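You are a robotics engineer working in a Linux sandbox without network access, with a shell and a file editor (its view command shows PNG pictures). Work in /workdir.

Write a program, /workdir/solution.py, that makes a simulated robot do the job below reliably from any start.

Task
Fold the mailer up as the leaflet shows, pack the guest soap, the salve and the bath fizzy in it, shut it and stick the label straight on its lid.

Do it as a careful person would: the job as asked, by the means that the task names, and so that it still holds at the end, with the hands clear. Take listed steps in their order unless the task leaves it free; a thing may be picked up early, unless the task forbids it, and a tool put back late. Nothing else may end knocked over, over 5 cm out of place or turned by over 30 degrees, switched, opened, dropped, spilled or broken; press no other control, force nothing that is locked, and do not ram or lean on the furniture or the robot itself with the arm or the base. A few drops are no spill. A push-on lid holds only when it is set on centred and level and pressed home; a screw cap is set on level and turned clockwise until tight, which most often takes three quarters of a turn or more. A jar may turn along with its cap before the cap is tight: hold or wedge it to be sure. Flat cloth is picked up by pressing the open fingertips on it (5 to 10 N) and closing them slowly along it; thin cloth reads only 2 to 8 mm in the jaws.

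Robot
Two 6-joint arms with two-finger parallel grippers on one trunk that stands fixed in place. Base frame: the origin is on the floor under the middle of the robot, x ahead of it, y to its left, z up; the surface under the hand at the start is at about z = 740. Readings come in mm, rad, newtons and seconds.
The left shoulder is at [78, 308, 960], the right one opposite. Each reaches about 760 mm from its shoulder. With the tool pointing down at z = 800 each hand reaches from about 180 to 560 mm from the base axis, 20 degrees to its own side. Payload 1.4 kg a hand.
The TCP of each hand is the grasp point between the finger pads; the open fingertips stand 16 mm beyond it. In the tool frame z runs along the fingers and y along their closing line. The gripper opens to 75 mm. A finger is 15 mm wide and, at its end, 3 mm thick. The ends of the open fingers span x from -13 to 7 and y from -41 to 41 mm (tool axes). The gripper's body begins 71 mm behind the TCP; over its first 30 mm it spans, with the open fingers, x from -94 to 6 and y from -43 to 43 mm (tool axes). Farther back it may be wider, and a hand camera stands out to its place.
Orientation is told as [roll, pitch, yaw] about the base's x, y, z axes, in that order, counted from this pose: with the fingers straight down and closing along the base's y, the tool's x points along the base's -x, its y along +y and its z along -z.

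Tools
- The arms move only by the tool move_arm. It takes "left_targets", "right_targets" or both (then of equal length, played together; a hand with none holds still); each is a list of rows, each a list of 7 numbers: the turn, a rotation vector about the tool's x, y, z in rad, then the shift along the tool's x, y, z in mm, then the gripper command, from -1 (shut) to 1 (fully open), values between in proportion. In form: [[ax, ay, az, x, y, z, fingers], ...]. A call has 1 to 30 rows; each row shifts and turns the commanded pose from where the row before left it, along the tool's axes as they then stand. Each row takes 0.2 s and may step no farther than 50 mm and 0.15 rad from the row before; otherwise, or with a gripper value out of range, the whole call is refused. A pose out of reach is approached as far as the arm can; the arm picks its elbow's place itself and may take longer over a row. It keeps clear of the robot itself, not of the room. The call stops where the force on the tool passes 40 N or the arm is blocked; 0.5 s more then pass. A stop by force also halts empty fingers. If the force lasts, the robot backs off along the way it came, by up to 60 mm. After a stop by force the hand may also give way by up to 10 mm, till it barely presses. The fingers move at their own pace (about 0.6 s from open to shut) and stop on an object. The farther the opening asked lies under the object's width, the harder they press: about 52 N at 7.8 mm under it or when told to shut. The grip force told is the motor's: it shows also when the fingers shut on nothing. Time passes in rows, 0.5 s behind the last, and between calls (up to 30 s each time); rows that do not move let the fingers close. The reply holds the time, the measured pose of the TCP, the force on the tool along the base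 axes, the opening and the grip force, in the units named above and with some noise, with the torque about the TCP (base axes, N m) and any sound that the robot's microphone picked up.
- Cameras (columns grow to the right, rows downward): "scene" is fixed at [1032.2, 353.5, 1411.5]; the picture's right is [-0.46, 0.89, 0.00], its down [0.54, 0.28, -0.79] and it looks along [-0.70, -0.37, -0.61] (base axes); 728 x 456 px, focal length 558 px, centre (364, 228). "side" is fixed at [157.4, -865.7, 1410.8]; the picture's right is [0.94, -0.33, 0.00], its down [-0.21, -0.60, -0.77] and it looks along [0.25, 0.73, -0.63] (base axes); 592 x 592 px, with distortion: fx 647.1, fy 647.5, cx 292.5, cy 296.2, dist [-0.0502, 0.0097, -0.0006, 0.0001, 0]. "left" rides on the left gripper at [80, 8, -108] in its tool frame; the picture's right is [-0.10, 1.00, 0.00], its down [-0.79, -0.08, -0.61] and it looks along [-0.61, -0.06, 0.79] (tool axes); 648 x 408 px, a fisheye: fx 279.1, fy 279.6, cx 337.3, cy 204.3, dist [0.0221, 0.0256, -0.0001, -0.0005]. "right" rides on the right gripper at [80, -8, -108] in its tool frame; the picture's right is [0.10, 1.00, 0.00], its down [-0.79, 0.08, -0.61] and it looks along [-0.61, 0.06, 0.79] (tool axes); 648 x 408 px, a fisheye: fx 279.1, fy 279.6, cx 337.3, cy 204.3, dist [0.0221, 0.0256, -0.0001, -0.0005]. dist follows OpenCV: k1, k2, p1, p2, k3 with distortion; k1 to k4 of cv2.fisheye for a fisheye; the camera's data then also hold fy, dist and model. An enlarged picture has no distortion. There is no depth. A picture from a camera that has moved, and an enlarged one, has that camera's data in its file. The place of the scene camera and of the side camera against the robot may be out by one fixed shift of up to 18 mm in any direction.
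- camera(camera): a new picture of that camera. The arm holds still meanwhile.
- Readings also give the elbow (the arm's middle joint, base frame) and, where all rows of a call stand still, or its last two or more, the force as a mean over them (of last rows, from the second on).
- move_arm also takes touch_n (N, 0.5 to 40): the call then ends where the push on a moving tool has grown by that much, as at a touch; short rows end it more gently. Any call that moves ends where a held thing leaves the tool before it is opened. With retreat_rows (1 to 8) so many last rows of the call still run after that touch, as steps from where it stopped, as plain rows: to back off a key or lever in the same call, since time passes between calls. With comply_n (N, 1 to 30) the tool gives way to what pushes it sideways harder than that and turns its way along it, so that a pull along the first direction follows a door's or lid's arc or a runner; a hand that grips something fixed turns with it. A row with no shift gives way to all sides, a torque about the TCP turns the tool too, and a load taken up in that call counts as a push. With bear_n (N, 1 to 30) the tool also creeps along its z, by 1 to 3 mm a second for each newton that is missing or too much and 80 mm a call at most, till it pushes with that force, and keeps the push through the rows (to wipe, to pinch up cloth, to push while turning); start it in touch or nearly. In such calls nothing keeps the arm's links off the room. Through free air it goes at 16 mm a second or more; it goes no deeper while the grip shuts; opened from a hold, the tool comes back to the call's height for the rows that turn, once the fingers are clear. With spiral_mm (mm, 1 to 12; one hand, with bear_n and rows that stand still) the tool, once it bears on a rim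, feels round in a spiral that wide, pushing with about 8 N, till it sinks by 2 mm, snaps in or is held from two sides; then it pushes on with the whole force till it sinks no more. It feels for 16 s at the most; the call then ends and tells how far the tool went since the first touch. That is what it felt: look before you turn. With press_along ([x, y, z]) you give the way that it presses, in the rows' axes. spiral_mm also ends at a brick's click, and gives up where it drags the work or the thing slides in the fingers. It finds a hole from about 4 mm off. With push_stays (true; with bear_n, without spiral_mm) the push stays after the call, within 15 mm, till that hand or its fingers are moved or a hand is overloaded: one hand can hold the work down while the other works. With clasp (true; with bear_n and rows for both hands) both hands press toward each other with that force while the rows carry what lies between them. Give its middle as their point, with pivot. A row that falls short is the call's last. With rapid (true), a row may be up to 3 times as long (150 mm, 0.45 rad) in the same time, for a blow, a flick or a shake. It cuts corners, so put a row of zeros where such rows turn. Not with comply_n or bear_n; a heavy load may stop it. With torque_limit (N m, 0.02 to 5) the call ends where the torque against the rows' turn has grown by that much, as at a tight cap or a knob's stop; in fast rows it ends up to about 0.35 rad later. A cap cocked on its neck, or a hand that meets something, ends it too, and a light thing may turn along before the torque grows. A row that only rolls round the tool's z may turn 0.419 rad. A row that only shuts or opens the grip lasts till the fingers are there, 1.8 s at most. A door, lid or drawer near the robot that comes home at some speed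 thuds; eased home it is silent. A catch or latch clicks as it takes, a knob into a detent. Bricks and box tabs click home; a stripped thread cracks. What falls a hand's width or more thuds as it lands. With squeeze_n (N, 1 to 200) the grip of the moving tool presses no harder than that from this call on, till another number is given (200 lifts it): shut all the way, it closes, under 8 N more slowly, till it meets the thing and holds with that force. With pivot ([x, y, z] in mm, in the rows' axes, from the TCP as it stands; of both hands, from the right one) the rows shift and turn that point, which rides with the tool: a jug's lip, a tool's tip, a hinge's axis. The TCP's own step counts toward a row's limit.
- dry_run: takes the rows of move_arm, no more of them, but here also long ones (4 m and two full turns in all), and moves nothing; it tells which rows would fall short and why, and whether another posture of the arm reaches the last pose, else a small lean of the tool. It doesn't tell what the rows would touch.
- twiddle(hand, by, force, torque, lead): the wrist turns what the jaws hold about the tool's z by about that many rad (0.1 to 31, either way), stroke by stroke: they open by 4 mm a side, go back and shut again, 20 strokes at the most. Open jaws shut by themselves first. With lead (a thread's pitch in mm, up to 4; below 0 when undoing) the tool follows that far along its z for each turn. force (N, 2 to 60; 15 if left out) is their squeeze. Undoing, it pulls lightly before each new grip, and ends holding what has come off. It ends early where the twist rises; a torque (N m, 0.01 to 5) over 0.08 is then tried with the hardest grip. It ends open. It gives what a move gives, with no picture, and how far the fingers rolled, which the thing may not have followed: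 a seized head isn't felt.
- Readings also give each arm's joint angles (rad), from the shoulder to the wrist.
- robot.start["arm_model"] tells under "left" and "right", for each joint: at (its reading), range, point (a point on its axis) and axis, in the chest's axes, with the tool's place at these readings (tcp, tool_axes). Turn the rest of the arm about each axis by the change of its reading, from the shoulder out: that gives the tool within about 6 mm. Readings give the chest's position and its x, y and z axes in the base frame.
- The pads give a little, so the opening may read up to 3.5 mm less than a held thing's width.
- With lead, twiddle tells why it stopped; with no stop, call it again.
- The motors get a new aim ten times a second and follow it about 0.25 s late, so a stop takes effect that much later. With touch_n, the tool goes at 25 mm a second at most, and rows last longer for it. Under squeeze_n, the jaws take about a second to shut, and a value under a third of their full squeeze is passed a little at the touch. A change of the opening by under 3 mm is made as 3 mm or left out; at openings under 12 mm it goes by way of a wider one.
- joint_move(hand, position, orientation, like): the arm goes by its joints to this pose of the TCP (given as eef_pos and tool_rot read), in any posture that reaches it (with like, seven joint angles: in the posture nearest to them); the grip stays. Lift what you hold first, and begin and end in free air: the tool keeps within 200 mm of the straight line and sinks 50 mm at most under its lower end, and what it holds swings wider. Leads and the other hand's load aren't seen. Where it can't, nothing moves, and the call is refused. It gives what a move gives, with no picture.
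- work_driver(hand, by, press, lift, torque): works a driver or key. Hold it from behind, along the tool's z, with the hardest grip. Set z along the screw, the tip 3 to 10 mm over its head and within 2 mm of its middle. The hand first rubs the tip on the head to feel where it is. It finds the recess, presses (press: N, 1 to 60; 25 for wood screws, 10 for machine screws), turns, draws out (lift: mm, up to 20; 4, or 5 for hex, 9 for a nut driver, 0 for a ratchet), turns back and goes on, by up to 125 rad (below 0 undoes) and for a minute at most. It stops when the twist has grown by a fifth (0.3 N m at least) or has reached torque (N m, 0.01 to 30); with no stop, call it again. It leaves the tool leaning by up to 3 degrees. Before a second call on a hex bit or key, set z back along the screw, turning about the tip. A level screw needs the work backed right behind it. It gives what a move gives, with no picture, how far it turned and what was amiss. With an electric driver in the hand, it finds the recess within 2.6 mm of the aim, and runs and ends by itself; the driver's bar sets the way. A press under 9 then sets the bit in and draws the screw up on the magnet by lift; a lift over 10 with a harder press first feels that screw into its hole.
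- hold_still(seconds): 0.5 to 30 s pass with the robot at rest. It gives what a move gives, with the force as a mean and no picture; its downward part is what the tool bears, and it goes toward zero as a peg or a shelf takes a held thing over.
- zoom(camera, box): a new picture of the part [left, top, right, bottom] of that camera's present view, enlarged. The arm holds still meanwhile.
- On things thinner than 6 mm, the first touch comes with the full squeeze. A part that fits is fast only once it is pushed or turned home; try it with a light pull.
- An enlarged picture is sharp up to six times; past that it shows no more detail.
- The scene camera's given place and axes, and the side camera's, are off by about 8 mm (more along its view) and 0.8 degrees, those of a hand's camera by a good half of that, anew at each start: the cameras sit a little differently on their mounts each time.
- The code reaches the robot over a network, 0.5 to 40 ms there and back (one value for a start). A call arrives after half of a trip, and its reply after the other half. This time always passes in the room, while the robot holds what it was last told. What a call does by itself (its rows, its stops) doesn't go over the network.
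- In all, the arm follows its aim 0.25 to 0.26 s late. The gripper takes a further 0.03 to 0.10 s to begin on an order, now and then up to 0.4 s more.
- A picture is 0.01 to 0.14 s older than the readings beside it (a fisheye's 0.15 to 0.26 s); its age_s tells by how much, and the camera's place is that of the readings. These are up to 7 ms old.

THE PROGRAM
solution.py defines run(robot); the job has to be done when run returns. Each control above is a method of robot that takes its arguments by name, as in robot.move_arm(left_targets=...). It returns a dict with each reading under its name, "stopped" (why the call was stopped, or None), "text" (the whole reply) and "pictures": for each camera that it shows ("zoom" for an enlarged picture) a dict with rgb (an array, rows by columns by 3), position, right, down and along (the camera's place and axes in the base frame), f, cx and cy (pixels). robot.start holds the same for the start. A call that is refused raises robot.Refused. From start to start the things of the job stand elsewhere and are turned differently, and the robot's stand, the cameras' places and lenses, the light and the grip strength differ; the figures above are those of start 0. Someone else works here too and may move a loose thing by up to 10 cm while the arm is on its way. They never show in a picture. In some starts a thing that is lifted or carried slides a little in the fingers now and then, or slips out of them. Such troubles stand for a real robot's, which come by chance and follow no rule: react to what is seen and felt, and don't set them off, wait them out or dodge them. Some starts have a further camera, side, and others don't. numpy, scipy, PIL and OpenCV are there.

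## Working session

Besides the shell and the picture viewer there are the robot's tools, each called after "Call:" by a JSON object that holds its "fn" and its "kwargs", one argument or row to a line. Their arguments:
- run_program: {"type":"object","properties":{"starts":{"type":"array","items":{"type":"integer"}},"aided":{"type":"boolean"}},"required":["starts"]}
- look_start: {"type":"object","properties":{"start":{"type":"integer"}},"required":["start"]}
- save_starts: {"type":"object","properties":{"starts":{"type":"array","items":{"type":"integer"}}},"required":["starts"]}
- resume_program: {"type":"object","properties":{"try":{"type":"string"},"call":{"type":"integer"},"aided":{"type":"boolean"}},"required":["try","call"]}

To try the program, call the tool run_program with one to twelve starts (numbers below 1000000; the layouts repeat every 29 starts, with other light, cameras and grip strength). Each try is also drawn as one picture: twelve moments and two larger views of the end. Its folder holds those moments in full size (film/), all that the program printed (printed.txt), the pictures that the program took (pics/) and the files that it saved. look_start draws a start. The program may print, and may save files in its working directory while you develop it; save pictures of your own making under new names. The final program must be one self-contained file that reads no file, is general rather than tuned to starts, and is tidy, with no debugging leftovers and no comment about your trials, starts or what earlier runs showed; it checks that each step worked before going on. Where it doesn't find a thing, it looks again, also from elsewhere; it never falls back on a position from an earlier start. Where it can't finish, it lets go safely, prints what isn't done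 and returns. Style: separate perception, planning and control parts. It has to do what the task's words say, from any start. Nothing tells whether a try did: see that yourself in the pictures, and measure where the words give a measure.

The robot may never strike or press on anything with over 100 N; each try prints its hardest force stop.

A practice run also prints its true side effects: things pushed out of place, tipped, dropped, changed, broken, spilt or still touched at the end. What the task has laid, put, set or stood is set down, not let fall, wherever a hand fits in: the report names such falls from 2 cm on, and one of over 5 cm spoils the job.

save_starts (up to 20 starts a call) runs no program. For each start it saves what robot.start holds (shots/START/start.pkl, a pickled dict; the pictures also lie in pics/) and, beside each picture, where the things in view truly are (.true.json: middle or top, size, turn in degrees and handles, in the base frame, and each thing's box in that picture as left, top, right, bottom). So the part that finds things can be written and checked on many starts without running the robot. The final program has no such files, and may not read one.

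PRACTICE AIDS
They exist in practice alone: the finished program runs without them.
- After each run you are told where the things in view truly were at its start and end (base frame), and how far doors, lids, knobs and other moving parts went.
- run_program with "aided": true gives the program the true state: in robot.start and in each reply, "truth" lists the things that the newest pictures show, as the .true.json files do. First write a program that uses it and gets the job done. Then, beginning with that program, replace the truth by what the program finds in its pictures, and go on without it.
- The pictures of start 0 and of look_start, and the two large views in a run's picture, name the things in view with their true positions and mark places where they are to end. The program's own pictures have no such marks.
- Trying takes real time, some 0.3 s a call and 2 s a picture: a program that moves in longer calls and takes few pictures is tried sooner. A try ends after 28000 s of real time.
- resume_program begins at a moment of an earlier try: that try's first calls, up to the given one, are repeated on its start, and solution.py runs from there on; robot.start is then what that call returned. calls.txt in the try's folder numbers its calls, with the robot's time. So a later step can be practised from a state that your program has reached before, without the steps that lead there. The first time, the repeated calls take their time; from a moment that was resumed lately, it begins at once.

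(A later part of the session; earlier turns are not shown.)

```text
truly, at the start (base frame, mm): mailer middle [417.0, -44.0, 741.0], turned -102.0 degrees; guest soap middle [525.0, 282.0, 757.0], turned 115.0 degrees; mailer inside top [420.0, -45.0, 743.0], turned -102.0 degrees; salve middle [602.0, 278.0, 756.0], turned 107.0 degrees; bath fizzy middle [620.0, 357.0, 756.0], turned -68.0 degrees; label middle [502.0, -438.0, 815.0], turned -72.0 degrees; body lotion bottle middle [367.0, 664.0, 842.0], turned 1.0 degrees; body lotion bottle middle [249.0, 666.0, 842.0], turned 0.0 degrees; body lotion bottle middle [310.0, 706.0, 842.0], turned 7.0 degrees; mailer right front ear middle [310.0, -144.0, 741.0], turned to -0.0 degrees (shut 90.0, open 0.0); mailer front wall middle [333.0, -27.0, 741.0], turned to 0.0 degrees (shut 90.0, open 0.0); body wash bottle middle [249.0, 667.0, 1155.0], turned 3.0 degrees; body wash bottle middle [368.0, 668.0, 1155.0], turned -3.0 degrees; mailer right outer wall middle [391.0, -169.0, 741.0], turned to -0.0 degrees (shut 90.0, open 0.0); body lotion bottle middle [427.0, 706.0, 842.0], turned 4.0 degrees; mailer right wall top middle [384.0, -201.0, 741.0], turned to 0.0 degrees (shut 90.0, open 0.0)
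truly, at the end (base frame, mm): mailer middle [375.0, -9.0, 741.0], turned -91.0 degrees; label middle [373.0, -31.0, 799.0], turned -89.0 degrees; mailer right wall top middle [373.0, -104.0, 800.0], turned to 80.9 degrees (shut 90.0, open 0.0); mailer left wall top middle [377.0, 86.0, 800.0], turned to 80.8 degrees (shut 90.0, open 0.0); mailer right outer wall middle [373.0, -107.0, 771.0], turned to 89.6 degrees (shut 90.0, open 0.0); mailer right inner wall middle [373.0, -100.0, 772.0], turned to 98.3 degrees (shut 90.0, open 0.0); mailer right lid wing middle [374.0, -96.0, 776.0], turned to 90.6 degrees (shut 90.0, open 0.0); mailer right back ear middle [404.0, -105.0, 769.0], turned to 89.5 degrees (shut 90.0, open 0.0); mailer left outer wall middle [377.0, 90.0, 771.0], turned to 89.6 degrees (shut 90.0, open 0.0); mailer left inner wall middle [377.0, 83.0, 772.0], turned to 98.4 degrees (shut 90.0, open 0.0); mailer left lid wing middle [377.0, 78.0, 776.0], turned to 89.6 degrees (shut 90.0, open 0.0); label feeder middle [538.0, -426.0, 777.0], turned -72.0 degrees; mailer lid middle [375.0, -9.0, 797.0], turned to 91.1 degrees (shut 90.0, open 0.0); mailer front wall middle [318.0, -8.0, 770.0], turned to 89.1 degrees (shut 90.0, open 0.0); mailer tuck flap middle [321.0, -8.0, 769.0], turned to 88.5 degrees (shut 90.0, open 0.0); gift order tray middle [576.0, 303.0, 747.0], turned 112.0 degrees
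truly, parts that move: mailer right front ear turns from 90 (shut) to 0 (open) degrees: -0 at the start, -0 to 151.8 on the way, 89.5 at the end; mailer front wall turns from 90 (shut) to 0 (open) degrees: 0 at the start, 0 to 97.4 on the way, 89.1 at the end; mailer right outer wall turns from 90 (shut) to 0 (open) degrees: -0 at the start, -5.8 to 90.4 on the way, 89.6 at the end; mailer right wall top turns from 90 (shut) to 0 (open) degrees: 0 at the start, -1.8 to 97.5 on the way, 80.9 at the end; mailer right inner wall turns from 90 (shut) to 0 (open) degrees: 0 at the start, -1.2 to 109.2 on the way, 98.3 at the end; mailer right back ear turns from 90 (shut) to 0 (open) degrees: 0 at the start, 0 to 138.5 on the way, 89.5 at the end; mailer left front ear turns from 90 (shut) to 0 (open) degrees: -0 at the start, -0 to 145.8 on the way, 89.5 at the end; mailer left inner wall turns from 90 (shut) to 0 (open) degrees: 0 at the start, -1.4 to 110.2 on the way, 98.4 at the end

start 120: the program ran to its end; ended at 900 s after 592 calls; force stops 0; side effects: none; picture: runs/109_start120/film.png
truly, at the start (base frame, mm): mailer middle [323.0, -90.0, 741.0], turned -118.0 degrees; guest soap middle [416.0, 209.0, 757.0], turned 154.0 degrees; mailer inside top [326.0, -92.0, 743.0], turned -118.0 degrees; salve middle [478.0, 255.0, 756.0], turned 146.0 degrees; bath fizzy middle [443.0, 328.0, 756.0], turned -29.0 degrees; label middle [447.0, -443.0, 815.0], turned -106.0 degrees; body lotion bottle middle [199.0, 566.0, 842.0], turned 0.0 degrees; body lotion bottle middle [317.0, 564.0, 842.0], turned 1.0 degrees; body lotion bottle middle [260.0, 606.0, 842.0], turned 7.0 degrees; body wash bottle middle [199.0, 567.0, 1155.0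], turned 3.0 degrees; body wash bottle middle [318.0, 568.0, 1155.0], turned -3.0 degrees; body lotion bottle middle [377.0, 606.0, 842.0], turned 4.0 degrees; body lotion bottle middle [82.0, 561.0, 842.0], turned 1.0 degrees; body wash bottle middle [259.0, 613.0, 1155.0], turned -1.0 degrees; body lotion bottle middle [434.0, 561.0, 842.0], turned -2.0 degrees; mailer front wall middle [248.0, -50.0, 741.0], turned to 0.0 degrees (shut 90.0, open 0.0)
truly, at the end (base frame, mm): mailer middle [377.0, 7.0, 741.0], turned -93.0 degrees; label middle [377.0, -19.0, 799.0], turned -93.0 degrees; gift order tray middle [443.0, 257.0, 747.0], turned 151.0 degrees; mailer left wall top middle [382.0, 102.0, 800.0], turned to 80.2 degrees (shut 90.0, open 0.0); mailer left front ear middle [350.0, 104.0, 770.0], turned to 89.5 degrees (shut 90.0, open 0.0); mailer left outer wall middle [382.0, 105.0, 771.0], turned to 89.6 degrees (shut 90.0, open 0.0); mailer right wall top middle [372.0, -88.0, 800.0], turned to 82.1 degrees (shut 90.0, open 0.0); mailer left inner wall middle [382.0, 98.0, 772.0], turned to 99.0 degrees (shut 90.0, open 0.0); mailer left lid wing middle [382.0, 94.0, 776.0], turned to 89.0 degrees (shut 90.0, open 0.0); body lotion bottle middle [317.0, 564.0, 842.0], turned 1.0 degrees; body wash bottle middle [318.0, 568.0, 1155.0], turned -3.0 degrees; mailer right outer wall middle [372.0, -91.0, 771.0], turned to 89.6 degrees (shut 90.0, open 0.0); label feeder middle [483.0, -454.0, 777.0], turned -106.0 degrees; body lotion bottle middle [199.0, 566.0, 842.0], turned 0.0 degrees; mailer right inner wall middle [372.0, -84.0, 772.0], turned to 97.1 degrees (shut 90.0, open 0.0); mailer right lid wing middle [373.0, -80.0, 776.0], turned to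 90.3 degrees (shut 90.0, open 0.0)
truly, parts that move: mailer front wall turns from 90 (shut) to 0 (open) degrees: 0 at the start, 0 to 95.8 on the way, 89.2 at the end; mailer right inner wall turns from 90 (shut) to 0 (open) degrees: 0 at the start, -1.4 to 101 on the way, 97.1 at the end; mailer right back ear turns from 90 (shut) to 0 (open) degrees: 0 at the start, 0 to 134.8 on the way, 89.5 at the end; mailer right wall top turns from 90 (shut) to 0 (open) degrees: 0 at the start, -2 to 98.9 on the way, 82.1 at the end; mailer right outer wall turns from 90 (shut) to 0 (open) degrees: -0 at the start, -6.3 to 90.4 on the way, 89.6 at the end; mailer right lid wing turns from 90 (shut) to 0 (open) degrees: 0 at the start, -12.6 to 160.9 on the way, 90.3 at the end; mailer right front ear turns from 90 (shut) to 0 (open) degrees: -0 at the start, -0 to 152.3 on the way, 89.5 at the end; mailer left outer wall turns from 90 (shut) to 0 (open) degrees: -0 at the start, -4.9 to 90.4 on the way, 89.6 at the end

start 121: the program ran to its end; ended at 947 s after 646 calls; force stops 0; side effects: none; picture: runs/109_start121/film.png
truly, at the start (base frame, mm): mailer middle [437.0, -54.0, 741.0], turned -107.0 degrees; guest soap middle [399.0, 266.0, 757.0], turned 135.0 degrees; mailer inside top [441.0, -55.0, 743.0], turned -107.0 degrees; salve middle [473.0, 288.0, 756.0], turned 127.0 degrees; bath fizzy middle [464.0, 369.0, 756.0], turned -48.0 degrees; label middle [568.0, -396.0, 815.0], turned -124.0 degrees; mailer left front ear middle [391.0, 85.0, 741.0], turned to -0.0 degrees (shut 90.0, open 0.0); mailer right front ear middle [323.0, -144.0, 741.0], turned to -0.0 degrees (shut 90.0, open 0.0); gift order tray middle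 [440.0, 303.0, 747.0], turned 132.0 degrees; mailer front wall middle [356.0, -29.0, 741.0], turned to 0.0 degrees (shut 90.0, open 0.0); mailer left inner wall middle [492.0, 130.0, 741.0], turned to 0.0 degrees (shut 90.0, open 0.0); mailer left wall top middle [483.0, 100.0, 741.0], turned to 0.0 degrees (shut 90.0, open 0.0); mailer left outer wall middle [474.0, 69.0, 741.0], turned to -0.0 degrees (shut 90.0, open 0.0); mailer right outer wall middle [401.0, -176.0, 741.0], turned to -0.0 degrees (shut 90.0, open 0.0); mailer right wall top middle [392.0, -207.0, 741.0], turned to 0.0 degrees (shut 90.0, open 0.0); mailer right inner wall middle [383.0, -237.0, 741.0], turned to 0.0 degrees (shut 90.0, open 0.0)
truly, at the end (base frame, mm): mailer middle [386.0, -6.0, 741.0], turned -88.0 degrees; label middle [387.0, -27.0, 799.0], turned -87.0 degrees; gift order tray middle [440.0, 303.0, 747.0], turned 132.0 degrees; mailer right wall top middle [390.0, -101.0, 800.0], turned to 81.1 degrees (shut 90.0, open 0.0); mailer left wall top middle [383.0, 89.0, 800.0], turned to 80.5 degrees (shut 90.0, open 0.0); mailer right front ear middle [358.0, -102.0, 770.0], turned to 89.5 degrees (shut 90.0, open 0.0); mailer right outer wall middle [390.0, -104.0, 771.0], turned to 89.6 degrees (shut 90.0, open 0.0); mailer right inner wall middle [390.0, -97.0, 772.0], turned to 98.1 degrees (shut 90.0, open 0.0); mailer right lid wing middle [390.0, -92.0, 776.0], turned to 90.9 degrees (shut 90.0, open 0.0); mailer left front ear middle [351.0, 88.0, 770.0], turned to 89.5 degrees (shut 90.0, open 0.0); mailer left outer wall middle [383.0, 93.0, 771.0], turned to 89.6 degrees (shut 90.0, open 0.0); mailer left inner wall middle [383.0, 86.0, 772.0], turned to 98.7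 degrees (shut 90.0, open 0.0); mailer left lid wing middle [384.0, 81.0, 776.0], turned to 89.3 degrees (shut 90.0, open 0.0); body lotion bottle middle [249.0, 616.0, 842.0], turned 0.0 degrees; body wash bottle middle [249.0, 618.0, 1155.0], turned 3.0 degrees; body lotion bottle middle [367.0, 614.0, 842.0], turned 1.0 degrees
truly, parts that move: mailer left front ear turns from 90 (shut) to 0 (open) degrees: -0 at the start, -0 to 141 on the way, 89.5 at the end; mailer right front ear turns from 90 (shut) to 0 (open) degrees: -0 at the start, -0 to 156.5 on the way, 89.5 at the end; mailer front wall turns from 90 (shut) to 0 (open) degrees: 0 at the start, 0 to 96.5 on the way, 89.1 at the end; mailer left inner wall turns from 90 (shut) to 0 (open) degrees: 0 at the start, -1.3 to 110.4 on the way, 98.7 at the end; mailer left wall top turns from 90 (shut) to 0 (open) degrees: 0 at the start, -1.9 to 99.4 on the way, 80.5 at the end; mailer left outer wall turns from 90 (shut) to 0 (open) degrees: -0 at the start, -4.8 to 90.4 on the way, 89.6 at the end; mailer right outer wall turns from 90 (shut) to 0 (open) degrees: -0 at the start, -6.6 to 90.4 on the way, 89.6 at the end; mailer right wall top turns from 90 (shut) to 0 (open) degrees: 0 at the start, -2.1 to 99.4 on the way, 81.1 at the end

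start 122: the program ran to its end; ended at 969 s after 625 calls; force stops 0; side effects: none; picture: runs/109_start122/film.png
truly, at the start (base frame, mm): mailer middle [226.0, -90.0, 741.0], turned -100.0 degrees; guest soap middle [347.0, 340.0, 757.0], turned 126.0 degrees; mailer inside top [230.0, -91.0, 743.0], turned -100.0 degrees; salve middle [423.0, 350.0, 756.0], turned 118.0 degrees; bath fizzy middle [427.0, 431.0, 756.0], turned -57.0 degrees; label middle [388.0, -433.0, 815.0], turned -60.0 degrees; mailer back wall middle [311.0, -105.0, 741.0], turned to -0.0 degrees (shut 90.0, open 0.0); mailer left back ear middle [330.0, 13.0, 741.0], turned to 0.0 degrees (shut 90.0, open 0.0); mailer left outer wall middle [248.0, 35.0, 741.0], turned to -0.0 degrees (shut 90.0, open 0.0); mailer left wall top middle [254.0, 67.0, 741.0], turned to 0.0 degrees (shut 90.0, open 0.0); mailer front wall middle [142.0, -76.0, 741.0], turned to 0.0 degrees (shut 90.0, open 0.0); mailer left front ear middle [164.0, 42.0, 741.0], turned to -0.0 degrees (shut 90.0, open 0.0); mailer left inner wall middle [259.0, 99.0, 741.0], turned to 0.0 degrees (shut 90.0, open 0.0); mailer lid middle [393.0, -119.0, 741.0], turned to -0.0 degrees (shut 90.0, open 0.0); mailer left lid wing middle [413.0, -13.0, 741.0], turned to 0.0 degrees (shut 90.0, open 0.0); gift order tray middle [393.0, 370.0, 747.0], turned 123.0 degrees
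truly, at the end (base frame, mm): mailer middle [403.0, -1.0, 741.0], turned -82.0 degrees; label middle [408.0, -20.0, 799.0], turned -82.0 degrees; label feeder middle [421.0, -414.0, 777.0], turned -60.0 degrees; gift order tray middle [393.0, 370.0, 747.0], turned 123.0 degrees; mailer left wall top middle [390.0, 93.0, 800.0], turned to 80.5 degrees (shut 90.0, open 0.0); mailer right wall top middle [416.0, -96.0, 800.0], turned to 81.0 degrees (shut 90.0, open 0.0); mailer right front ear middle [385.0, -100.0, 770.0], turned to 89.5 degrees (shut 90.0, open 0.0); mailer left front ear middle [358.0, 88.0, 770.0], turned to 89.5 degrees (shut 90.0, open 0.0); mailer left outer wall middle [389.0, 96.0, 771.0], turned to 89.6 degrees (shut 90.0, open 0.0); mailer left inner wall middle [390.0, 89.0, 772.0], turned to 98.7 degrees (shut 90.0, open 0.0); mailer left lid wing middle [391.0, 85.0, 776.0], turned to 89.2 degrees (shut 90.0, open 0.0); mailer right outer wall middle [417.0, -99.0, 771.0], turned to 89.6 degrees (shut 90.0, open 0.0); mailer right inner wall middle [416.0, -92.0, 772.0], turned to 98.2 degrees (shut 90.0, open 0.0); mailer right lid wing middle [415.0, -87.0, 776.0], turned to 90.6 degrees (shut 90.0, open 0.0); mailer front wall middle [347.0, -9.0, 770.0], turned to 89.1 degrees (shut 90.0, open 0.0); mailer tuck flap middle [350.0, -9.0, 769.0], turned to 88.5 degrees (shut 90.0, open 0.0)
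truly, parts that move: mailer back wall turns from 90 (shut) to 0 (open) degrees: -0 at the start, -0.1 to 91.3 on the way, 91.3 at the end; mailer left back ear turns from 90 (shut) to 0 (open) degrees: 0 at the start, -0.8 to 129 on the way, 89.5 at the end; mailer left outer wall turns from 90 (shut) to 0 (open) degrees: -0 at the start, -5.9 to 90.4 on the way, 89.6 at the end; mailer left wall top turns from 90 (shut) to 0 (open) degrees: 0 at the start, -1.8 to 99.1 on the way, 80.5 at the end; mailer front wall turns from 90 (shut) to 0 (open) degrees: 0 at the start, 0 to 96.3 on the way, 89.1 at the end; mailer left front ear turns from 90 (shut) to 0 (open) degrees: -0 at the start, -0 to 142.6 on the way, 89.5 at the end; mailer left inner wall turns from 90 (shut) to 0 (open) degrees: 0 at the start, -1.2 to 104.7 on the way, 98.7 at the end; mailer lid turns from 90 (shut) to 0 (open) degrees: -0 at the start, -1.4 to 91.1 on the way, 91 at the end

start 123: the program ran to its end; ended at 577 s after 370 calls; force stops 0; side effects: wj gift soap is still touched; picture: runs/109_start123/film.png
truly, at the start (base frame, mm): mailer middle [421.0, -43.0, 741.0], turned -95.0 degrees; guest soap middle [693.0, 312.0, 757.0], turned -30.0 degrees; mailer inside top [425.0, -43.0, 743.0], turned -95.0 degrees; salve middle [627.0, 271.0, 756.0], turned -38.0 degrees; bath fizzy middle [657.0, 195.0, 756.0], turned 147.0 degrees; label middle [602.0, -473.0, 815.0], turned -65.0 degrees; body lotion bottle middle [299.0, 616.0, 842.0], turned 0.0 degrees; body lotion bottle middle [182.0, 611.0, 842.0], turned 1.0 degrees; body wash bottle middle [299.0, 617.0, 1155.0], turned 3.0 degrees; mailer front wall middle [336.0, -36.0, 741.0],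 turned to 0.0 degrees (shut 90.0, open 0.0); mailer right front ear middle [328.0, -155.0, 741.0], turned to -0.0 degrees (shut 90.0, open 0.0); body wash bottle middle [183.0, 619.0, 1155.0], turned 0.0 degrees; body lotion bottle middle [360.0, 656.0, 842.0], turned 7.0 degrees; body lotion bottle middle [417.0, 614.0, 842.0], turned 1.0 degrees; body lotion bottle middle [124.0, 656.0, 842.0], turned 5.0 degrees; body wash bottle middle [241.0, 663.0, 1155.0], turned 1.0 degrees
truly, at the end (base frame, mm): mailer middle [485.0, -404.0, 80.0], turned 168.0 degrees; guest soap middle [381.0, -25.0, 838.0], turned 0.0 degrees; mailer inside top [486.0, -400.0, 83.0], turned 168.0 degrees; salve middle [599.0, 247.0, 756.0], turned -47.0 degrees; bath fizzy middle [657.0, 195.0, 756.0], turned 147.0 degrees; label middle [602.0, -473.0, 815.0], turned -65.0 degrees; gift order tray middle [663.0, 265.0, 747.0], turned -33.0 degrees; label feeder middle [636.0, -457.0, 777.0], turned -65.0 degrees
truly, parts that move: mailer front wall turns from 90 (shut) to 0 (open) degrees: 0 at the start, 0 to 97.9 on the way, 89.4 at the end; mailer right front ear turns from 90 (shut) to 0 (open) degrees: -0 at the start, -0 to 154.1 on the way, 89.5 at the end; mailer right inner wall turns from 90 (shut) to 0 (open) degrees: 0 at the start, -1.3 to 109.9 on the way, 99 at the end; mailer right wall top turns from 90 (shut) to 0 (open) degrees: 0 at the start, -2 to 99.1 on the way, 80.2 at the end; mailer right outer wall turns from 90 (shut) to 0 (open) degrees: -0 at the start, -6.1 to 90.4 on the way, 89.6 at the end; mailer left inner wall turns from 90 (shut) to 0 (open) degrees: 0 at the start, -1.1 to 101.7 on the way, 98.9 at the end; mailer left front ear turns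 from 90 (shut) to 0 (open) degrees: -0 at the start, -0.9 to 146.3 on the way, 89.5 at the end; mailer left wall top turns from 90 (shut) to 0 (open) degrees: 0 at the start, -1.7 to 98.7 on the way, 80.3 at the end

start 124: the program ran to its end; ended at 936 s after 621 calls; force stops 0; side effects: none; picture: runs/109_start124/film.png
truly, at the start (base frame, mm): mailer middle [267.0, -109.0, 741.0], turned -61.0 degrees; guest soap middle [313.0, 368.0, 757.0], turned 83.0 degrees; mailer inside top [270.0, -107.0, 743.0], turned -61.0 degrees; salve middle [376.0, 323.0, 756.0], turned 75.0 degrees; bath fizzy middle [434.0, 380.0, 756.0], turned -100.0 degrees; label middle [429.0, -409.0, 815.0], turned -63.0 degrees; mailer left outer wall middle [206.0, 2.0, 741.0], turned to -0.0 degrees (shut 90.0, open 0.0); mailer left back ear middle [283.0, 36.0, 741.0], turned to 0.0 degrees (shut 90.0, open 0.0); mailer back wall middle [342.0, -68.0, 741.0], turned to -0.0 degrees (shut 90.0, open 0.0); mailer left wall top middle [190.0, 31.0, 741.0], turned to 0.0 degrees (shut 90.0, open 0.0); mailer left front ear middle [136.0, -45.0, 741.0], turned to -0.0 degrees (shut 90.0, open 0.0); mailer left inner wall middle [175.0, 59.0, 741.0], turned to 0.0 degrees (shut 90.0, open 0.0); mailer front wall middle [192.0, -150.0, 741.0], turned to 0.0 degrees (shut 90.0, open 0.0); mailer left lid wing middle [364.0, 67.0, 741.0], turned to 0.0 degrees (shut 90.0, open 0.0); mailer lid middle [416.0, -28.0, 741.0], turned to -0.0 degrees (shut 90.0, open 0.0); mailer right back ear middle [398.0, -174.0, 741.0], turned to 0.0 degrees (shut 90.0, open 0.0)
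truly, at the end (base frame, mm): mailer middle [389.0, -1.0, 741.0], turned -84.0 degrees; label middle [393.0, -21.0, 799.0], turned -84.0 degrees; gift order tray middle [368.0, 359.0, 747.0], turned 80.0 degrees; label feeder middle [463.0, -392.0, 777.0], turned -63.0 degrees; mailer left wall top middle [379.0, 94.0, 800.0], turned to 80.8 degrees (shut 90.0, open 0.0); mailer right wall top middle [398.0, -95.0, 800.0], turned to 80.8 degrees (shut 90.0, open 0.0); mailer right front ear middle [367.0, -98.0, 770.0], turned to 89.5 degrees (shut 90.0, open 0.0); mailer left front ear middle [347.0, 91.0, 770.0], turned to 89.5 degrees (shut 90.0, open 0.0); mailer left outer wall middle [379.0, 97.0, 771.0], turned to 89.6 degrees (shut 90.0, open 0.0); mailer right outer wall middle [399.0, -99.0, 771.0], turned to 89.6 degrees (shut 90.0, open 0.0); mailer left inner wall middle [380.0, 90.0, 772.0], turned to 98.4 degrees (shut 90.0, open 0.0); mailer left lid wing middle [380.0, 86.0, 776.0], turned to 89.0 degrees (shut 90.0, open 0.0); mailer right inner wall middle [398.0, -92.0, 772.0], turned to 98.4 degrees (shut 90.0, open 0.0); mailer right lid wing middle [398.0, -87.0, 776.0], turned to 90.9 degrees (shut 90.0, open 0.0); mailer front wall middle [332.0, -6.0, 770.0], turned to 89.1 degrees (shut 90.0, open 0.0); mailer tuck flap middle [335.0, -6.0, 769.0], turned to 88.5 degrees (shut 90.0, open 0.0)
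truly, parts that move: mailer left outer wall turns from 90 (shut) to 0 (open) degrees: -0 at the start, -5.5 to 90.4 on the way, 89.6 at the end; mailer left back ear turns from 90 (shut) to 0 (open) degrees: 0 at the start, 0 to 126.9 on the way, 89.5 at the end; mailer back wall turns from 90 (shut) to 0 (open) degrees: -0 at the start, -0 to 91.3 on the way, 91.3 at the end; mailer left wall top turns from 90 (shut) to 0 (open) degrees: 0 at the start, -1.7 to 98.9 on the way, 80.8 at the end; mailer left front ear turns from 90 (shut) to 0 (open) degrees: -0 at the start, -1.4 to 144.1 on the way, 89.5 at the end; mailer left inner wall turns from 90 (shut) to 0 (open) degrees: 0 at the start, -1.1 to 107.3 on the way, 98.4 at the end; mailer front wall turns from 90 (shut) to 0 (open) degrees: 0 at the start, 0 to 98 on the way, 89.1 at the end; mailer left lid wing turns from 90 (shut) to 0 (open) degrees: 0 at the start, 0 to 161.4 on the way, 89 at the end
```

```bash
cd /workdir; for d in runs/109_start*; do echo $d $(grep -a "FAILED\|FINISHED" $d/log.txt | cut -c1-150); done; sed -i "s#runs/107_start\*#runs/'+sys.argv[1]+'_start*#; s#,\[x.strip()\[11:60\].*#)#" tmp/p4.py; ./py tmp/p4.py 109
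```

```text
runs/109_start101 FINISHED
runs/109_start116 FINISHED
runs/109_start117 FINISHED
runs/109_start118 FINISHED
runs/109_start119 FINISHED
runs/109_start120 FINISHED
runs/109_start121 FINISHED
runs/109_start122 FINISHED
runs/109_start123 FAILED pack the mailer doesn't look as it should
runs/109_start124 FINISHED
runs/109_start94 FINISHED
runs/109_start97 FINISHED
109_start101 [22.9  3.4  0. ] ['-4.5,-7.5,-1.5,-0.0', '1.5,3.8,1.5,0.0']
109_start116 [20.1  3.3  1. ] ['-4.1,-3.8,-1.9,0.0', '-0.4,7.9,1.5,0.0']
109_start117 [26. -2.  0.] ['3.0,-3.0,-1.5,0.0', '4.1,-3.0,-0.0,0.0']
109_start118 [22.3  1.3  2. ] ['2.2,-1.5,-4.1,0.0', '0.0,0.7,1.5,0.0']
109_start119 [22.  -1.6  2. ] ['-0.0,1.5,-4.5,0.0', '1.5,-0.7,3.0,0.0']
109_start120 [26.   1.4  0. ] ['1.5,2.2,-3.0,0.0', '4.5,2.2,0.7,0.0']
109_start121 [21.   0.3  1. ] ['4.5,-0.8,-3.0,0.0', '-0.4,-0.8,1.5,0.0']
109_start122 [19.5  2.3 -0. ] ['0.0,3.8,-1.5,-0.0', '-1.5,4.9,0.4,0.0']
109_start124 [20.3  1.9 -0. ] ['0.7,-1.5,-1.5,0.0', '-0.4,4.9,0.0,0.0']
109_start94 [20.1 -2.3  3. ] ['-3.0,15.0,-4.1,0.0', '-1.5,-2.3,3.8,0.0']
109_start97 [19.1  3.7  1. ] ['1.1,6.0,-1.5,0.0', '-2.3,3.8,1.9,0.0']
```

```bash
cd /workdir; sed -n '/= pack/,$p' runs/109_start123/log.txt | cut -c1-220; tail -42 runs/109_start123/calls.txt | cut -c1-110 | head -26; cat src/42_room.py; python tmp/mm.py 3 430 runs/109_start123/film/{09,10,11}*.png
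```

```text
===== pack call 332
    fit guest soap 1.0,0.0,0.0,0.0
    floor 0.6
    fit guest soap 1.5,-0.5,-1.5,0.0
    route set_down left 15 -18,-38,9 0.4s
   !![345] heard: thud
   !![346] heard: thud
FAILED pack the mailer doesn't look as it should
#366 t570 at L(9,1,92) F(-2,-0,1) g47.9 R(286,-109,220) F(0,0,-2) g0.0 |  | off 391,83,-105 z-661 tilt123
329 521.8 s move_arm
330 523.8 s move_arm
331 526.0 s move_arm
332 527.0 s hold_still
333 529.8 s move_arm
334 530.8 s hold_still
335 530.8 s camera
336 532.5 s move_arm
337 533.4 s move_arm
338 534.3 s move_arm
339 535.3 s move_arm
340 536.2 s move_arm
341 537.4 s move_arm
342 540.2 s move_arm
343 542.6 s move_arm
344 543.6 s hold_still
345 550.6 s move_arm
346 552.8 s move_arm
347 553.8 s hold_still
348 553.8 s zoom
349 553.9 s camera
350 553.9 s camera
351 554.0 s zoom
352 555.7 s hold_still
353 555.7 s zoom
354 555.8 s camera
HAND_BALLS = np.array([(86, -8, -131, 21), (40, -8, -135, 8), (-50, 0, -58, 14), (-44, 0, -135, 30),
                       (-44, 0, -175, 34), *((x, y, -92, 14) for x in (-84, -44, -4) for y in (-33, 33))])
FINGER_BALLS = np.array([(0, 0, -5, 6), (-6, 0, -18, 11), (-4, 4, -38, 10), (-29, 4, -38, 10), (-6, 10, -62, 14),
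                         (-42, 8, -60, 14), (-75, 10, -74, 14)])


def arm_balls(hand, angles, opening=None, bare=0.0, load=()):
    """Balls (x, y, z, radius) that fill an arm; with an opening also its fingers, but for `bare` mm."""
    tip, joints, axes = arm_chain(angles)
    balls = HAND_BALLS if opening is None else np.vstack(
        [HAND_BALLS] + [(FINGER_BALLS + (0, opening / 2, 0, 0)) * (1, side, 1, 1) for side in (-1, 1)])
    balls = np.vstack([balls[balls[:, 2] < -bare], *load])
    forearm = joints[3] + np.outer((0, 60, 120, 180), rotation(FOREARM_BEND * axes[2]) @ unit(joints[2] - joints[3]))
    centres = np.vstack([apply(tip, balls[:, :3]), joints[4] - 61 * axes[4], joints[2], forearm])
    return np.c_[centres * (1, SIDE[hand], 1), np.r_[balls[:, 3], 42, 72, 46, 36, 42, 76]]


def mailer_points(angles):
    frames = panel_frames(angles)
    return np.vstack([apply(frames[name], panel.samples) for name, panel in PANELS.items()])


def mailer_balls(box, angles):
    """Small balls that cover the mailer."""
    return np.pad(apply(box, mailer_points(angles)), ((0, 0), (0, 1)), constant_values=CARD)


def gap_between(balls, others):
    return (cdist(balls[:, :3], others[:, :3]) - balls[:, 3:] - others[:, 3]).min()


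def box_distance(points, centre, half):
    beyond = np.abs(points - centre) - half
    return np.linalg.norm(np.maximum(beyond, 0), axis=-1) + np.minimum(beyond.max(-1), 0)


TRUNK, SHOULDERS = ((0, 0, 821), (157, 440, 33)), ((60, 0, 905), (42, 342, 55))


class Room:
    """What stands around the mailer, as blocks: each a frame, a middle in it and half its size."""

    def __init__(self):
        self.blocks = {"trunk": (np.eye(4), *TRUNK), "unexplored": (on_table(0, 0, 0), 0, (2000, 2000, 70))}
        self.set_limit(560)
        self.table_edge = 0.0
        self.loads = {hand: [] for hand in HANDS}
        self.misread = {hand: np.zeros(3) for hand in HANDS}   # the robot keeps clear of itself by its readings

    def set_leaflet(self, foot):
        self.blocks["leaflet"] = (foot @ turn_about((0, 0, 0), RIGHTWARD, -20), (0, 200, 0), (900, 200, 400))

    def set_limit(self, y):
        self.blocks["beyond"] = (on_table(0, y + 500, 0), 0, (2000, 500, 2000))

    def furnish(self, label, goods):
        """The label lies on its feeder, and the goods on a tray beyond which the arms don't go."""
        soap, salve, fizzy = (goods[name][:2, 3] for name in GOODS)
        tray = on_table(*(0.4 * soap + 0.3 * salve + 0.3 * fizzy), np.degrees(np.arctan2(*(soap - fizzy)[::-1])) - 106)
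        del self.blocks["unexplored"]
        self.blocks["tray"] = (tray, 0, (85, 110, 15))
        self.set_limit(max(410, *apply(tray, [(*corner, 0) for corner in rectangle(85, 110)])[:, 1] + 20))
        self.set_feeder(label)

    def set_feeder(self, label):
        self.blocks |= {"feeder": (label, (0, 38, -LABEL_HEIGHT), (60, 60, 76)), "label": (label, 0, (30, 45, 1))}

    def clearance(self, points, *names):
        """How far points are from the nearest block, or from the nearest of these."""
        return np.min([box_distance((points - frame[:3, 3]) @ frame[:3, :3], middle, half)
                       for frame, middle, half in map(self.blocks.get, names or self.blocks)], 0)

    def from_rim(self, points):
        """How near points come to the tray's rim, as seen from above."""
        frame, _, half = self.blocks["tray"]
        return np.abs(box_distance(apply(inverse(frame), points)[:, :2], 0, half[:2])).min()

    def within_bounds(self, points):
        """Whether points lie over the part of the table on which the left hand works."""
        return (self.clearance(points, "leaflet", "beyond") > 20) & (points[..., 0] > self.table_edge) & (points[..., 1] > -150)

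    @contextlib.contextmanager
    def loaded(self, hand, balls):
        """Meanwhile a hand carries what these balls, in the frame of its fingertips, cover."""
        self.loads[hand] = balls
        try:
            yield
        finally:
            self.loads[hand] = []

    def in_the_way(self, hand, tip, opening):
        """Balls round an arm that the other one has to keep off, both in truth and by the readings."""
        balls = arm_balls(hand, joint_angles(hand, tip), opening) + (0, 0, 0, 4)
        return np.vstack([balls, balls + (*(self.misread[hand] - self.misread[OTHER[hand]]), 0)])

    def free(self, hand, balls):
        body = [box_distance(balls[:, :3] + self.misread[hand], *part) for part in (TRUNK, SHOULDERS)]
        return (np.min([self.clearance(balls[:, :3]), balls[:, 2] - TABLE_Z, *body], 0) - balls[:, 3]).min()

    def margin(self, hand, tip, opening=None):
        """How much room (mm) an arm has at this pose; a degree to a joint's end counts as 2 mm."""
        angles = joint_angles(hand, tip)
        ends = 2 * np.degrees(np.r_[angles - JOINT_LOW, JOINT_HIGH - angles].min())
        if ends < 0:
            return ends - separation(as_right(hand, arm_chain(angles)[0]), tip)[0]
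        ends = min(ends, 10 + spare_reach(angles))
        if opening is not None:
            ends = min(ends, self.clearance(finger_edges(tip, opening)).min() + 10)
        return min(self.free(hand, arm_balls(hand, angles)), ends)

    def space(self, hand, tip, obstacles, opening=0.0):
        """The same, with these obstacles in the room."""
        return min(self.margin(hand, tip), gap_between(arm_balls(hand, joint_angles(hand, tip), opening), obstacles))

    def route(self, hand, start, goal, opening, obstacles, care=1):
        """Poses on a short way through the joints' space that keeps off the room and the obstacles."""
        def clearance(angles):
            balls = arm_balls(hand, angles, opening, load=self.loads[hand])
            return min(self.free(hand, balls), gap_between(balls, obstacles))

        def steps(*corners):
            return np.vstack([np.linspace(a, b, 2 + int(np.abs((b - a) * JOINT_LEVER).max() / 18))[1:]
                              for a, b in zip(corners, corners[1:])])

        def corners():
            """Ways round the straight one, then ways by the arm's place of rest; each with its drawback."""
            detours = np.random.default_rng(0).normal(size=(150, 6)) * np.linspace(0, 160, 150)[:, None] / JOINT_LEVER
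            yield from ((0.0, first + np.outer((0.2, 0.8), last - first) + detour) for detour in detours)
            yield from ((40.0, [joint_angles(hand, rest_pose(hand)) + detour]) for detour in detours[::3])

        first, last = (joint_angles(hand, within_reach(hand, tip)) for tip in (start, goal))
        at_first, at_last = clearance(first), clearance(last)
        best, least = None, np.inf
        for lack, via in corners():
            way = steps(first, *np.clip(via, JOINT_LOW + 0.1, JOINT_HIGH - 0.05), last)
            count = np.arange(len(way))
            wanted = np.minimum(ELBOW_ROOM * care ** 0.5, np.minimum(at_first + 2 * care * count, at_last + 2 * count[::-1]) - 2)
            for index in np.argsort(count % 5, kind="stable"):
                lack += max(0.0, wanted[index] - clearance(way[index])) ** 2
                if lack >= least:
                    break
            else:
                best, least = way, lack
                if lack == 0:
                    break
        return [as_right(hand, arm_chain(angles)[0]) for angles in best[-3::-2][::-1]] + [goal]
```

View /workdir/tmp/m.png

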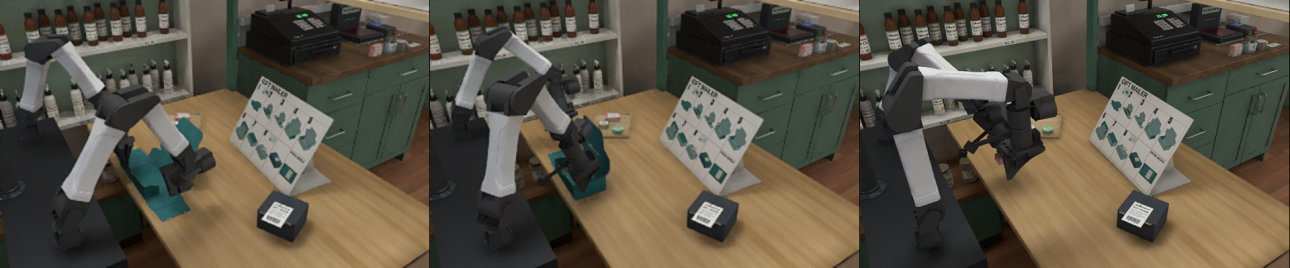

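```bash
cd /workdir && cat > tmp/t1.py <<'E'
from vw import *
def case(d,name='guest soap',show=True):
    job=ck(d+'/ck_pack.pkl'); room=job.room; x,pitches=BERTHS[list(GOODS).index(name)]
    tip,pitch=plan_pick(room,'left',name,job.goods,reachable_pitches(room,'left',job.box,x,pitches),job.obstacles('left'))
    start=pose((0,0,85))@tip; goal=job.path('left',[setting_down(x,pitch).but((0,0,80))])[0][0]; ob=job.obstacles('left')
    with room.loaded('left',[(0,0,-4,1.3*GOODS[name][0])]):
        t=time.time(); R=room.route('left',start,goal,48,ob); t=time.time()-t; out=[]
        for p in [start]+R:
            q=joint_angles('left',p); B=arm_balls('left',q,48,load=room.loads['left']); D=(cdist(B[:,:3],ob[:,:3])-B[:,3:]-ob[:,3]).min(1)
            C={n:(room.clearance(B[:,:3],n)-B[:,3]).min() for n in room.blocks}; k=min(C,key=C.get); out.append((D.min(),room.free('left',B)))
            if show: print(p[:3,3].round(),np.degrees(q).round(),k,round(C[k]),'free',round(room.free('left',B)),'obst',round(D.min()),D.argmin())
    print(d,name,np.min(out,0).round(),out[0][1].round(),f'{t:.1f}s')
if __name__=='__main__': case('runs/109_start123')
E
./py tmp/t1.py; grep -ah "  route" runs/10[679]_start*/log.txt | sort -k2,3 | awk '{print $2,$3,$5}' | tr '\n' ';'; grep -n "ELBOW_ROOM\|JOINT_LEVER" src/0*.py src/2*.py src/40*.py
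```

```text
[697. 308. 838.] [ -5.  73.  23.  48.  69. -27.] beyond 12 free 12 obst 213 27
[679. 279. 865.] [ -4.  69.  27.  50.  65. -11.] beyond 18 free 18 obst 224 27
[661. 250. 896.] [-4. 64. 30. 53. 61.  5.] beyond 20 free 20 obst 200 0
[642. 224. 930.] [-4. 60. 34. 55. 56. 21.] beyond 23 free 23 obst 180 0
[624. 200. 967.] [-3. 56. 37. 57. 52. 36.] beyond 26 free 26 obst 172 25
[ 607.  180. 1005.] [-3. 51. 41. 59. 47. 52.] beyond 28 free 28 obst 168 25
[ 590.  163. 1042.] [-3. 47. 44. 61. 43. 68.] beyond 31 free 31 obst 161 25
[ 575.  151. 1078.] [-2. 42. 48. 63. 39. 84.] beyond 33 free 33 obst 164 25
[ 559.  142. 1111.] [-2. 38. 51. 65. 34. 99.] beyond 36 free 36 obst 172 25
[ 544.  135. 1140.] [ -2.  33.  55.  67.  30. 115.] beyond 38 free 38 obst 184 25
[ 517.   94. 1122.] [  4.  29.  62.  65.  34. 115.] beyond 58 free 58 obst 142 25
[ 485.   59. 1103.] [ 10.  25.  69.  63.  39. 115.] beyond 70 free 70 obst 105 25
[ 448.   29. 1083.] [ 15.  21.  76.  61.  43. 115.] beyond 78 free 78 obst 78 25
[ 409.    5. 1062.] [ 21.  17.  83.  60.  48. 115.] beyond 83 free 83 obst 63 25
[ 367.  -12. 1040.] [ 27.  13.  90.  58.  53. 115.] beyond 84 free 84 obst 66 25
[ 324.  -22. 1017.] [ 32.   9.  97.  56.  57. 115.] beyond 81 free 81 obst 87 25
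[334. -30. 971.] [ 36.  14.  97.  51.  69. 101.] beyond 98 free 98 obst 58 24
[346. -34. 927.] [40. 19. 96. 45. 80. 87.] beyond 116 free 116 obst 33 24
[359. -35. 887.] [44. 24. 96. 40. 92. 74.] beyond 135 free 106 obst 16 24
[374. -34. 855.] [ 47.  29.  95.  35. 103.  60.] trunk 100 free 73 obst 11 24
[388. -31. 831.] [ 51.  34.  94.  30. 115.  46.] trunk 75 free 49 obst 9 25
runs/109_start123 guest soap [ 9. 12.] 12.0 0.5s
set_down left -18,-38,9;src/20_arm.py:8:JOINT_LEVER = np.array([350.0, 300.0, 280.0, 200.0, 170.0, 130.0])   # about how far the hand goes per rad
src/20_arm.py:125:        return shift * np.exp(-np.sum(((angles - there) * JOINT_LEVER / 250) ** 2))
src/40_plan.py:10:ELBOW_ROOM = 25.0   # what an arm keeps free around it on its way
```

```bash
cd /workdir && sed -n 1,135p src/20_arm.py; cat > tmp/t2.py <<'E'
from vw import *
d='runs/109_start123'; name='guest soap'
job=ck(d+'/ck_pack.pkl'); room=job.room; x,pitches=BERTHS[0]; m=job.rig.models['left']
tip,pitch=plan_pick(room,'left',name,job.goods,reachable_pitches(room,'left',job.box,x,pitches),job.obstacles('left'))
v=load(d,'pick')[0]; print(v.tips['left'][0].round(2),tip.round(2))
for dx in (0,2,4):
    s=pose((dx,0,85))@tip; a=m.true_pose(within_reach('left',m.read_pose(s))); w=within_reach('left',a); print(a[:3,3],w[:3,3],np.degrees(joint_angles('left',w)),np.degrees(joint_angles('left',within_reach('left',m.read_pose(s)))))
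E
./py tmp/t2.py
```

```text
# ======================================================================================
# The arms: kinematics, and what lies between their readings and the truth
# ======================================================================================

JOINT_LOW = np.array([-2.583, -1.536, 0.36, -1.536, 0.2, -2.059])    # short of a straight elbow or wrist
JOINT_HIGH = np.array([3.019, 2.059, 3.054, 1.536, 3.107, 2.059])
JOINT_STIFFNESS = np.array([240.0, 300.0, 280.0, 30.0, 18.0, 15.0])
JOINT_LEVER = np.array([350.0, 300.0, 280.0, 200.0, 170.0, 130.0])   # about how far the hand goes per rad
SHOULDER = np.array([60.0, -300.0, 960.0])
UPPER_ARM, FOREARM, FOREARM_BEND, WRIST_LINK = 264.0, 252.24, 0.2402, 74.3
TIP_FROM_TCP = np.array([0.0, 0.0, 16.0])
TIP_CORNER = np.array([5.6, 0.0, -0.4])    # the outermost point of the shut fingers, as their camera sees them
TIP_FROM_WRIST = np.array([44.0, 0.0, 166.1]) + TIP_FROM_TCP
CAMERA_FROM_TIP = np.array([82.0, 0.0, -124.0])
FULL_GAP, TIP_WIDTH, TIP_THICKNESS = 75.0, 12.0, 2.5
MIRROR = np.diag([1.0, -1.0, 1.0, 1.0])


def as_right(hand, frame):
    """The left arm is the mirror image of the right one."""
    return MIRROR @ frame @ MIRROR if hand == "left" else frame


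def joint_angles(hand, tip):
    """The six joint angles for a fingertip pose; the elbow is straight where it is too far."""
    tip = as_right(hand, tip)
    across, _, along = tip[:3, :3].T
    wrist = apply(tip, -TIP_FROM_WRIST) - SHOULDER
    outward = unit([wrist[0], wrist[1], 0])
    normal = np.array([-outward[1], outward[0], 0])
    pitch = np.arctan2(along @ outward, along[2]) % (2 * np.pi)
    swivel = np.cos(pitch) * outward - [0, 0, np.sin(pitch)]
    reach = wrist @ outward - WRIST_LINK * np.sin(pitch) - 20
    height = wrist[2] - WRIST_LINK * np.cos(pitch)
    elbow = np.arccos(np.clip((reach ** 2 + height ** 2 - UPPER_ARM ** 2 - FOREARM ** 2)
                              / (2 * UPPER_ARM * FOREARM), -1, 1))
    shoulder = np.arctan2(reach, height) - np.arctan2(FOREARM * np.sin(elbow),
                                                      UPPER_ARM + FOREARM * np.cos(elbow))
    return np.array([np.arctan2(outward[1], outward[0]), shoulder, elbow + FOREARM_BEND,
                     pitch - shoulder - elbow - FOREARM_BEND,
                     np.pi / 2 - np.arcsin(np.clip(along @ normal, -1, 1)),
                     np.arctan2(-swivel @ tip[:3, 1], swivel @ across)])


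def joint_margin(hand, tip):
    """How far (rad) the nearest joint is from its end; below zero the pose is out of reach."""
    angles = joint_angles(hand, tip)
    return min((angles - JOINT_LOW).min(), (JOINT_HIGH - angles).min())


def spare_reach(angles):
    """By how much (mm) the arm could still stretch."""
    return (UPPER_ARM + FOREARM) * (1 - np.cos((angles[2] - FOREARM_BEND) / 2))


def arm_chain(angles):
    """Fingertip pose of the right arm, and a point on and the direction of each joint's axis."""
    links = ((0, 0, 0), (20, 0, 0), (0, 0, UPPER_ARM), (-60, 0, 245), (0, 0, WRIST_LINK), (0, 0, 0))
    point, axes, points, directions = SHOULDER, np.eye(3), [], []
    for link, axis, angle in zip(links, (2, 1, 1, 1, 0, 2), angles - [0, 0, 0, 0, np.pi / 2, 0]):
        point = point + axes @ link
        points.append(point)
        directions.append(axes[:, axis])
        axes = axes @ rotation(np.eye(3)[axis] * angle)
    return pose(point + axes @ TIP_FROM_WRIST, axes), np.array(points), np.array(directions)


def within_reach(hand, tip):
    """This pose, or the nearest one that the joints allow."""
    angles = np.clip(joint_angles(hand, tip), JOINT_LOW + 0.01, JOINT_HIGH - 0.01)
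    return as_right(hand, arm_chain(angles)[0])


def gravity_torques(angles):
    """Roughly what the arm's own weight puts on each joint (N m)."""
    tip, points, directions = arm_chain(angles)
    centres = np.array([points[0], points[1:3].mean(0), points[2:4].mean(0),
                        points[4] - 50 * directions[4], points[4], apply(tip, (-44, 0, -116))])
    weights = np.triu(np.tile([0, 13.7, 9.8, 4.5, 3.9, 5.9], (6, 1)))
    moments = (weights @ centres - weights.sum(1)[:, None] * points) / 1000
    return moments[:, 0] * directions[:, 1] - moments[:, 1] * directions[:, 0]


def pushing(hand, tip, force):
    """The pose to aim at so that the soft joints make fingertips held at `tip` exert `force`."""
    angles = joint_angles(hand, tip)
    rest, points, directions = arm_chain(angles)
    levers = np.cross(directions, rest[:3, 3] - points) / 1000
    torques = levers @ (np.asarray(force) * (1, SIDE[hand], 1))
    return tip @ as_right(hand, inverse(rest) @ arm_chain(angles + torques / JOINT_STIFFNESS)[0])


class ArmModel:
    """Joint offsets, sag and play of one arm, and how its base and its camera really sit."""

    SPREAD = np.r_[0.5, 1, 1, 4, 3, 3,                  # joint offsets, degrees
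                   0.01, 0.1, 0.15, 0.5, 0.3, 0.01,     # sag, degrees per N m
                   0.01, 0.01, 0.01, 0.25, 0.25, 0.01,  # play, degrees
                   15, 10, 5, 0.4, 0.6, 0.4,            # shift of the hand (mm) and tilt of the base (degrees)
                   3, 4, 6, 0.5, 0.5, 0.5]              # camera, mm and degrees
    LONGEST_SHIFT = 0.15                                # rad; the shift fades where it would take more of a joint

    def __init__(self, hand, mount):
        self.hand = hand
        self.mount = mount
        self.errors = np.zeros(len(self.SPREAD))
        self.trim = np.zeros(6), np.zeros(3)

    def tip_at(self, angles, torques):
        offset, sag, play, base, _ = self.errors.reshape(5, 6)
        tip, points, directions = arm_chain(angles)
        jacobian = np.c_[np.cross(directions, tip[:3, 3] - points), directions].T
        shift = np.linalg.solve(jacobian + 1e-6 * np.eye(6), np.r_[base[:3], 0, 0, 0])
        shift /= max(1, np.abs(shift).max() / self.LONGEST_SHIFT)
        tip = arm_chain(angles + shift + np.radians(offset + sag * torques + play * np.tanh(torques / 0.1)))[0]
        tilt = rotation(np.radians(base[3:]))
        return as_right(self.hand, pose(SHOULDER - tilt @ SHOULDER, tilt) @ tip)

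    def camera_on(self, tip):
        slip = self.errors[-6:]
        return tip @ self.mount @ pose(slip[:3], rotation(np.radians(slip[3:])))

    def trim_at(self, angles):
        there, shift = self.trim
        return shift * np.exp(-np.sum(((angles - there) * JOINT_LEVER / 250) ** 2))

    def correct(self, read, shift):
        """The hand was seen this far from where it was thought to be; that holds for like postures, too."""
        angles = joint_angles(self.hand, read)
        self.trim = angles, self.trim_at(angles) + shift

    def true_pose(self, read):
        angles = joint_angles(self.hand, read)
        nominal = as_right(self.hand, arm_chain(angles)[0])
        return pose(self.trim_at(angles)) @ read @ inverse(nominal) @ self.tip_at(angles, gravity_torques(angles))
[[ -0.7   0.5   0.6 697.1]
 [  0.4   0.9  -0.3 307.9]
 [ -0.6   0.   -0.8 809.3]
 [  0.    0.    0.    1. ]] [[ -0.7   0.5   0.6 697.1]
 [  0.4   0.9  -0.3 308.1]
 [ -0.6   0.   -0.8 753.4]
 [  0.    0.    0.    1. ]]
[697.2 308.1 838.3] [697.2 308.1 838.3] [ -4.9  73.5  22.9  48.5  69.3 -26.8] [ -4.7  69.4  30.8  42.   70.5 -29.2]
[674.6 306.2 792.9] [645.4 303.8 751.7] [ -4.9  81.8  21.2  56.8  69.3 -26.7] [ -4.7  78.   21.2  50.5  70.5 -29.3]
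[674.7 306.1 792.5] [645.4 303.6 751.3] [ -4.8  81.8  21.2  56.8  69.3 -26.7] [ -4.7  78.   21.2  50.4  70.5 -29.2]
```

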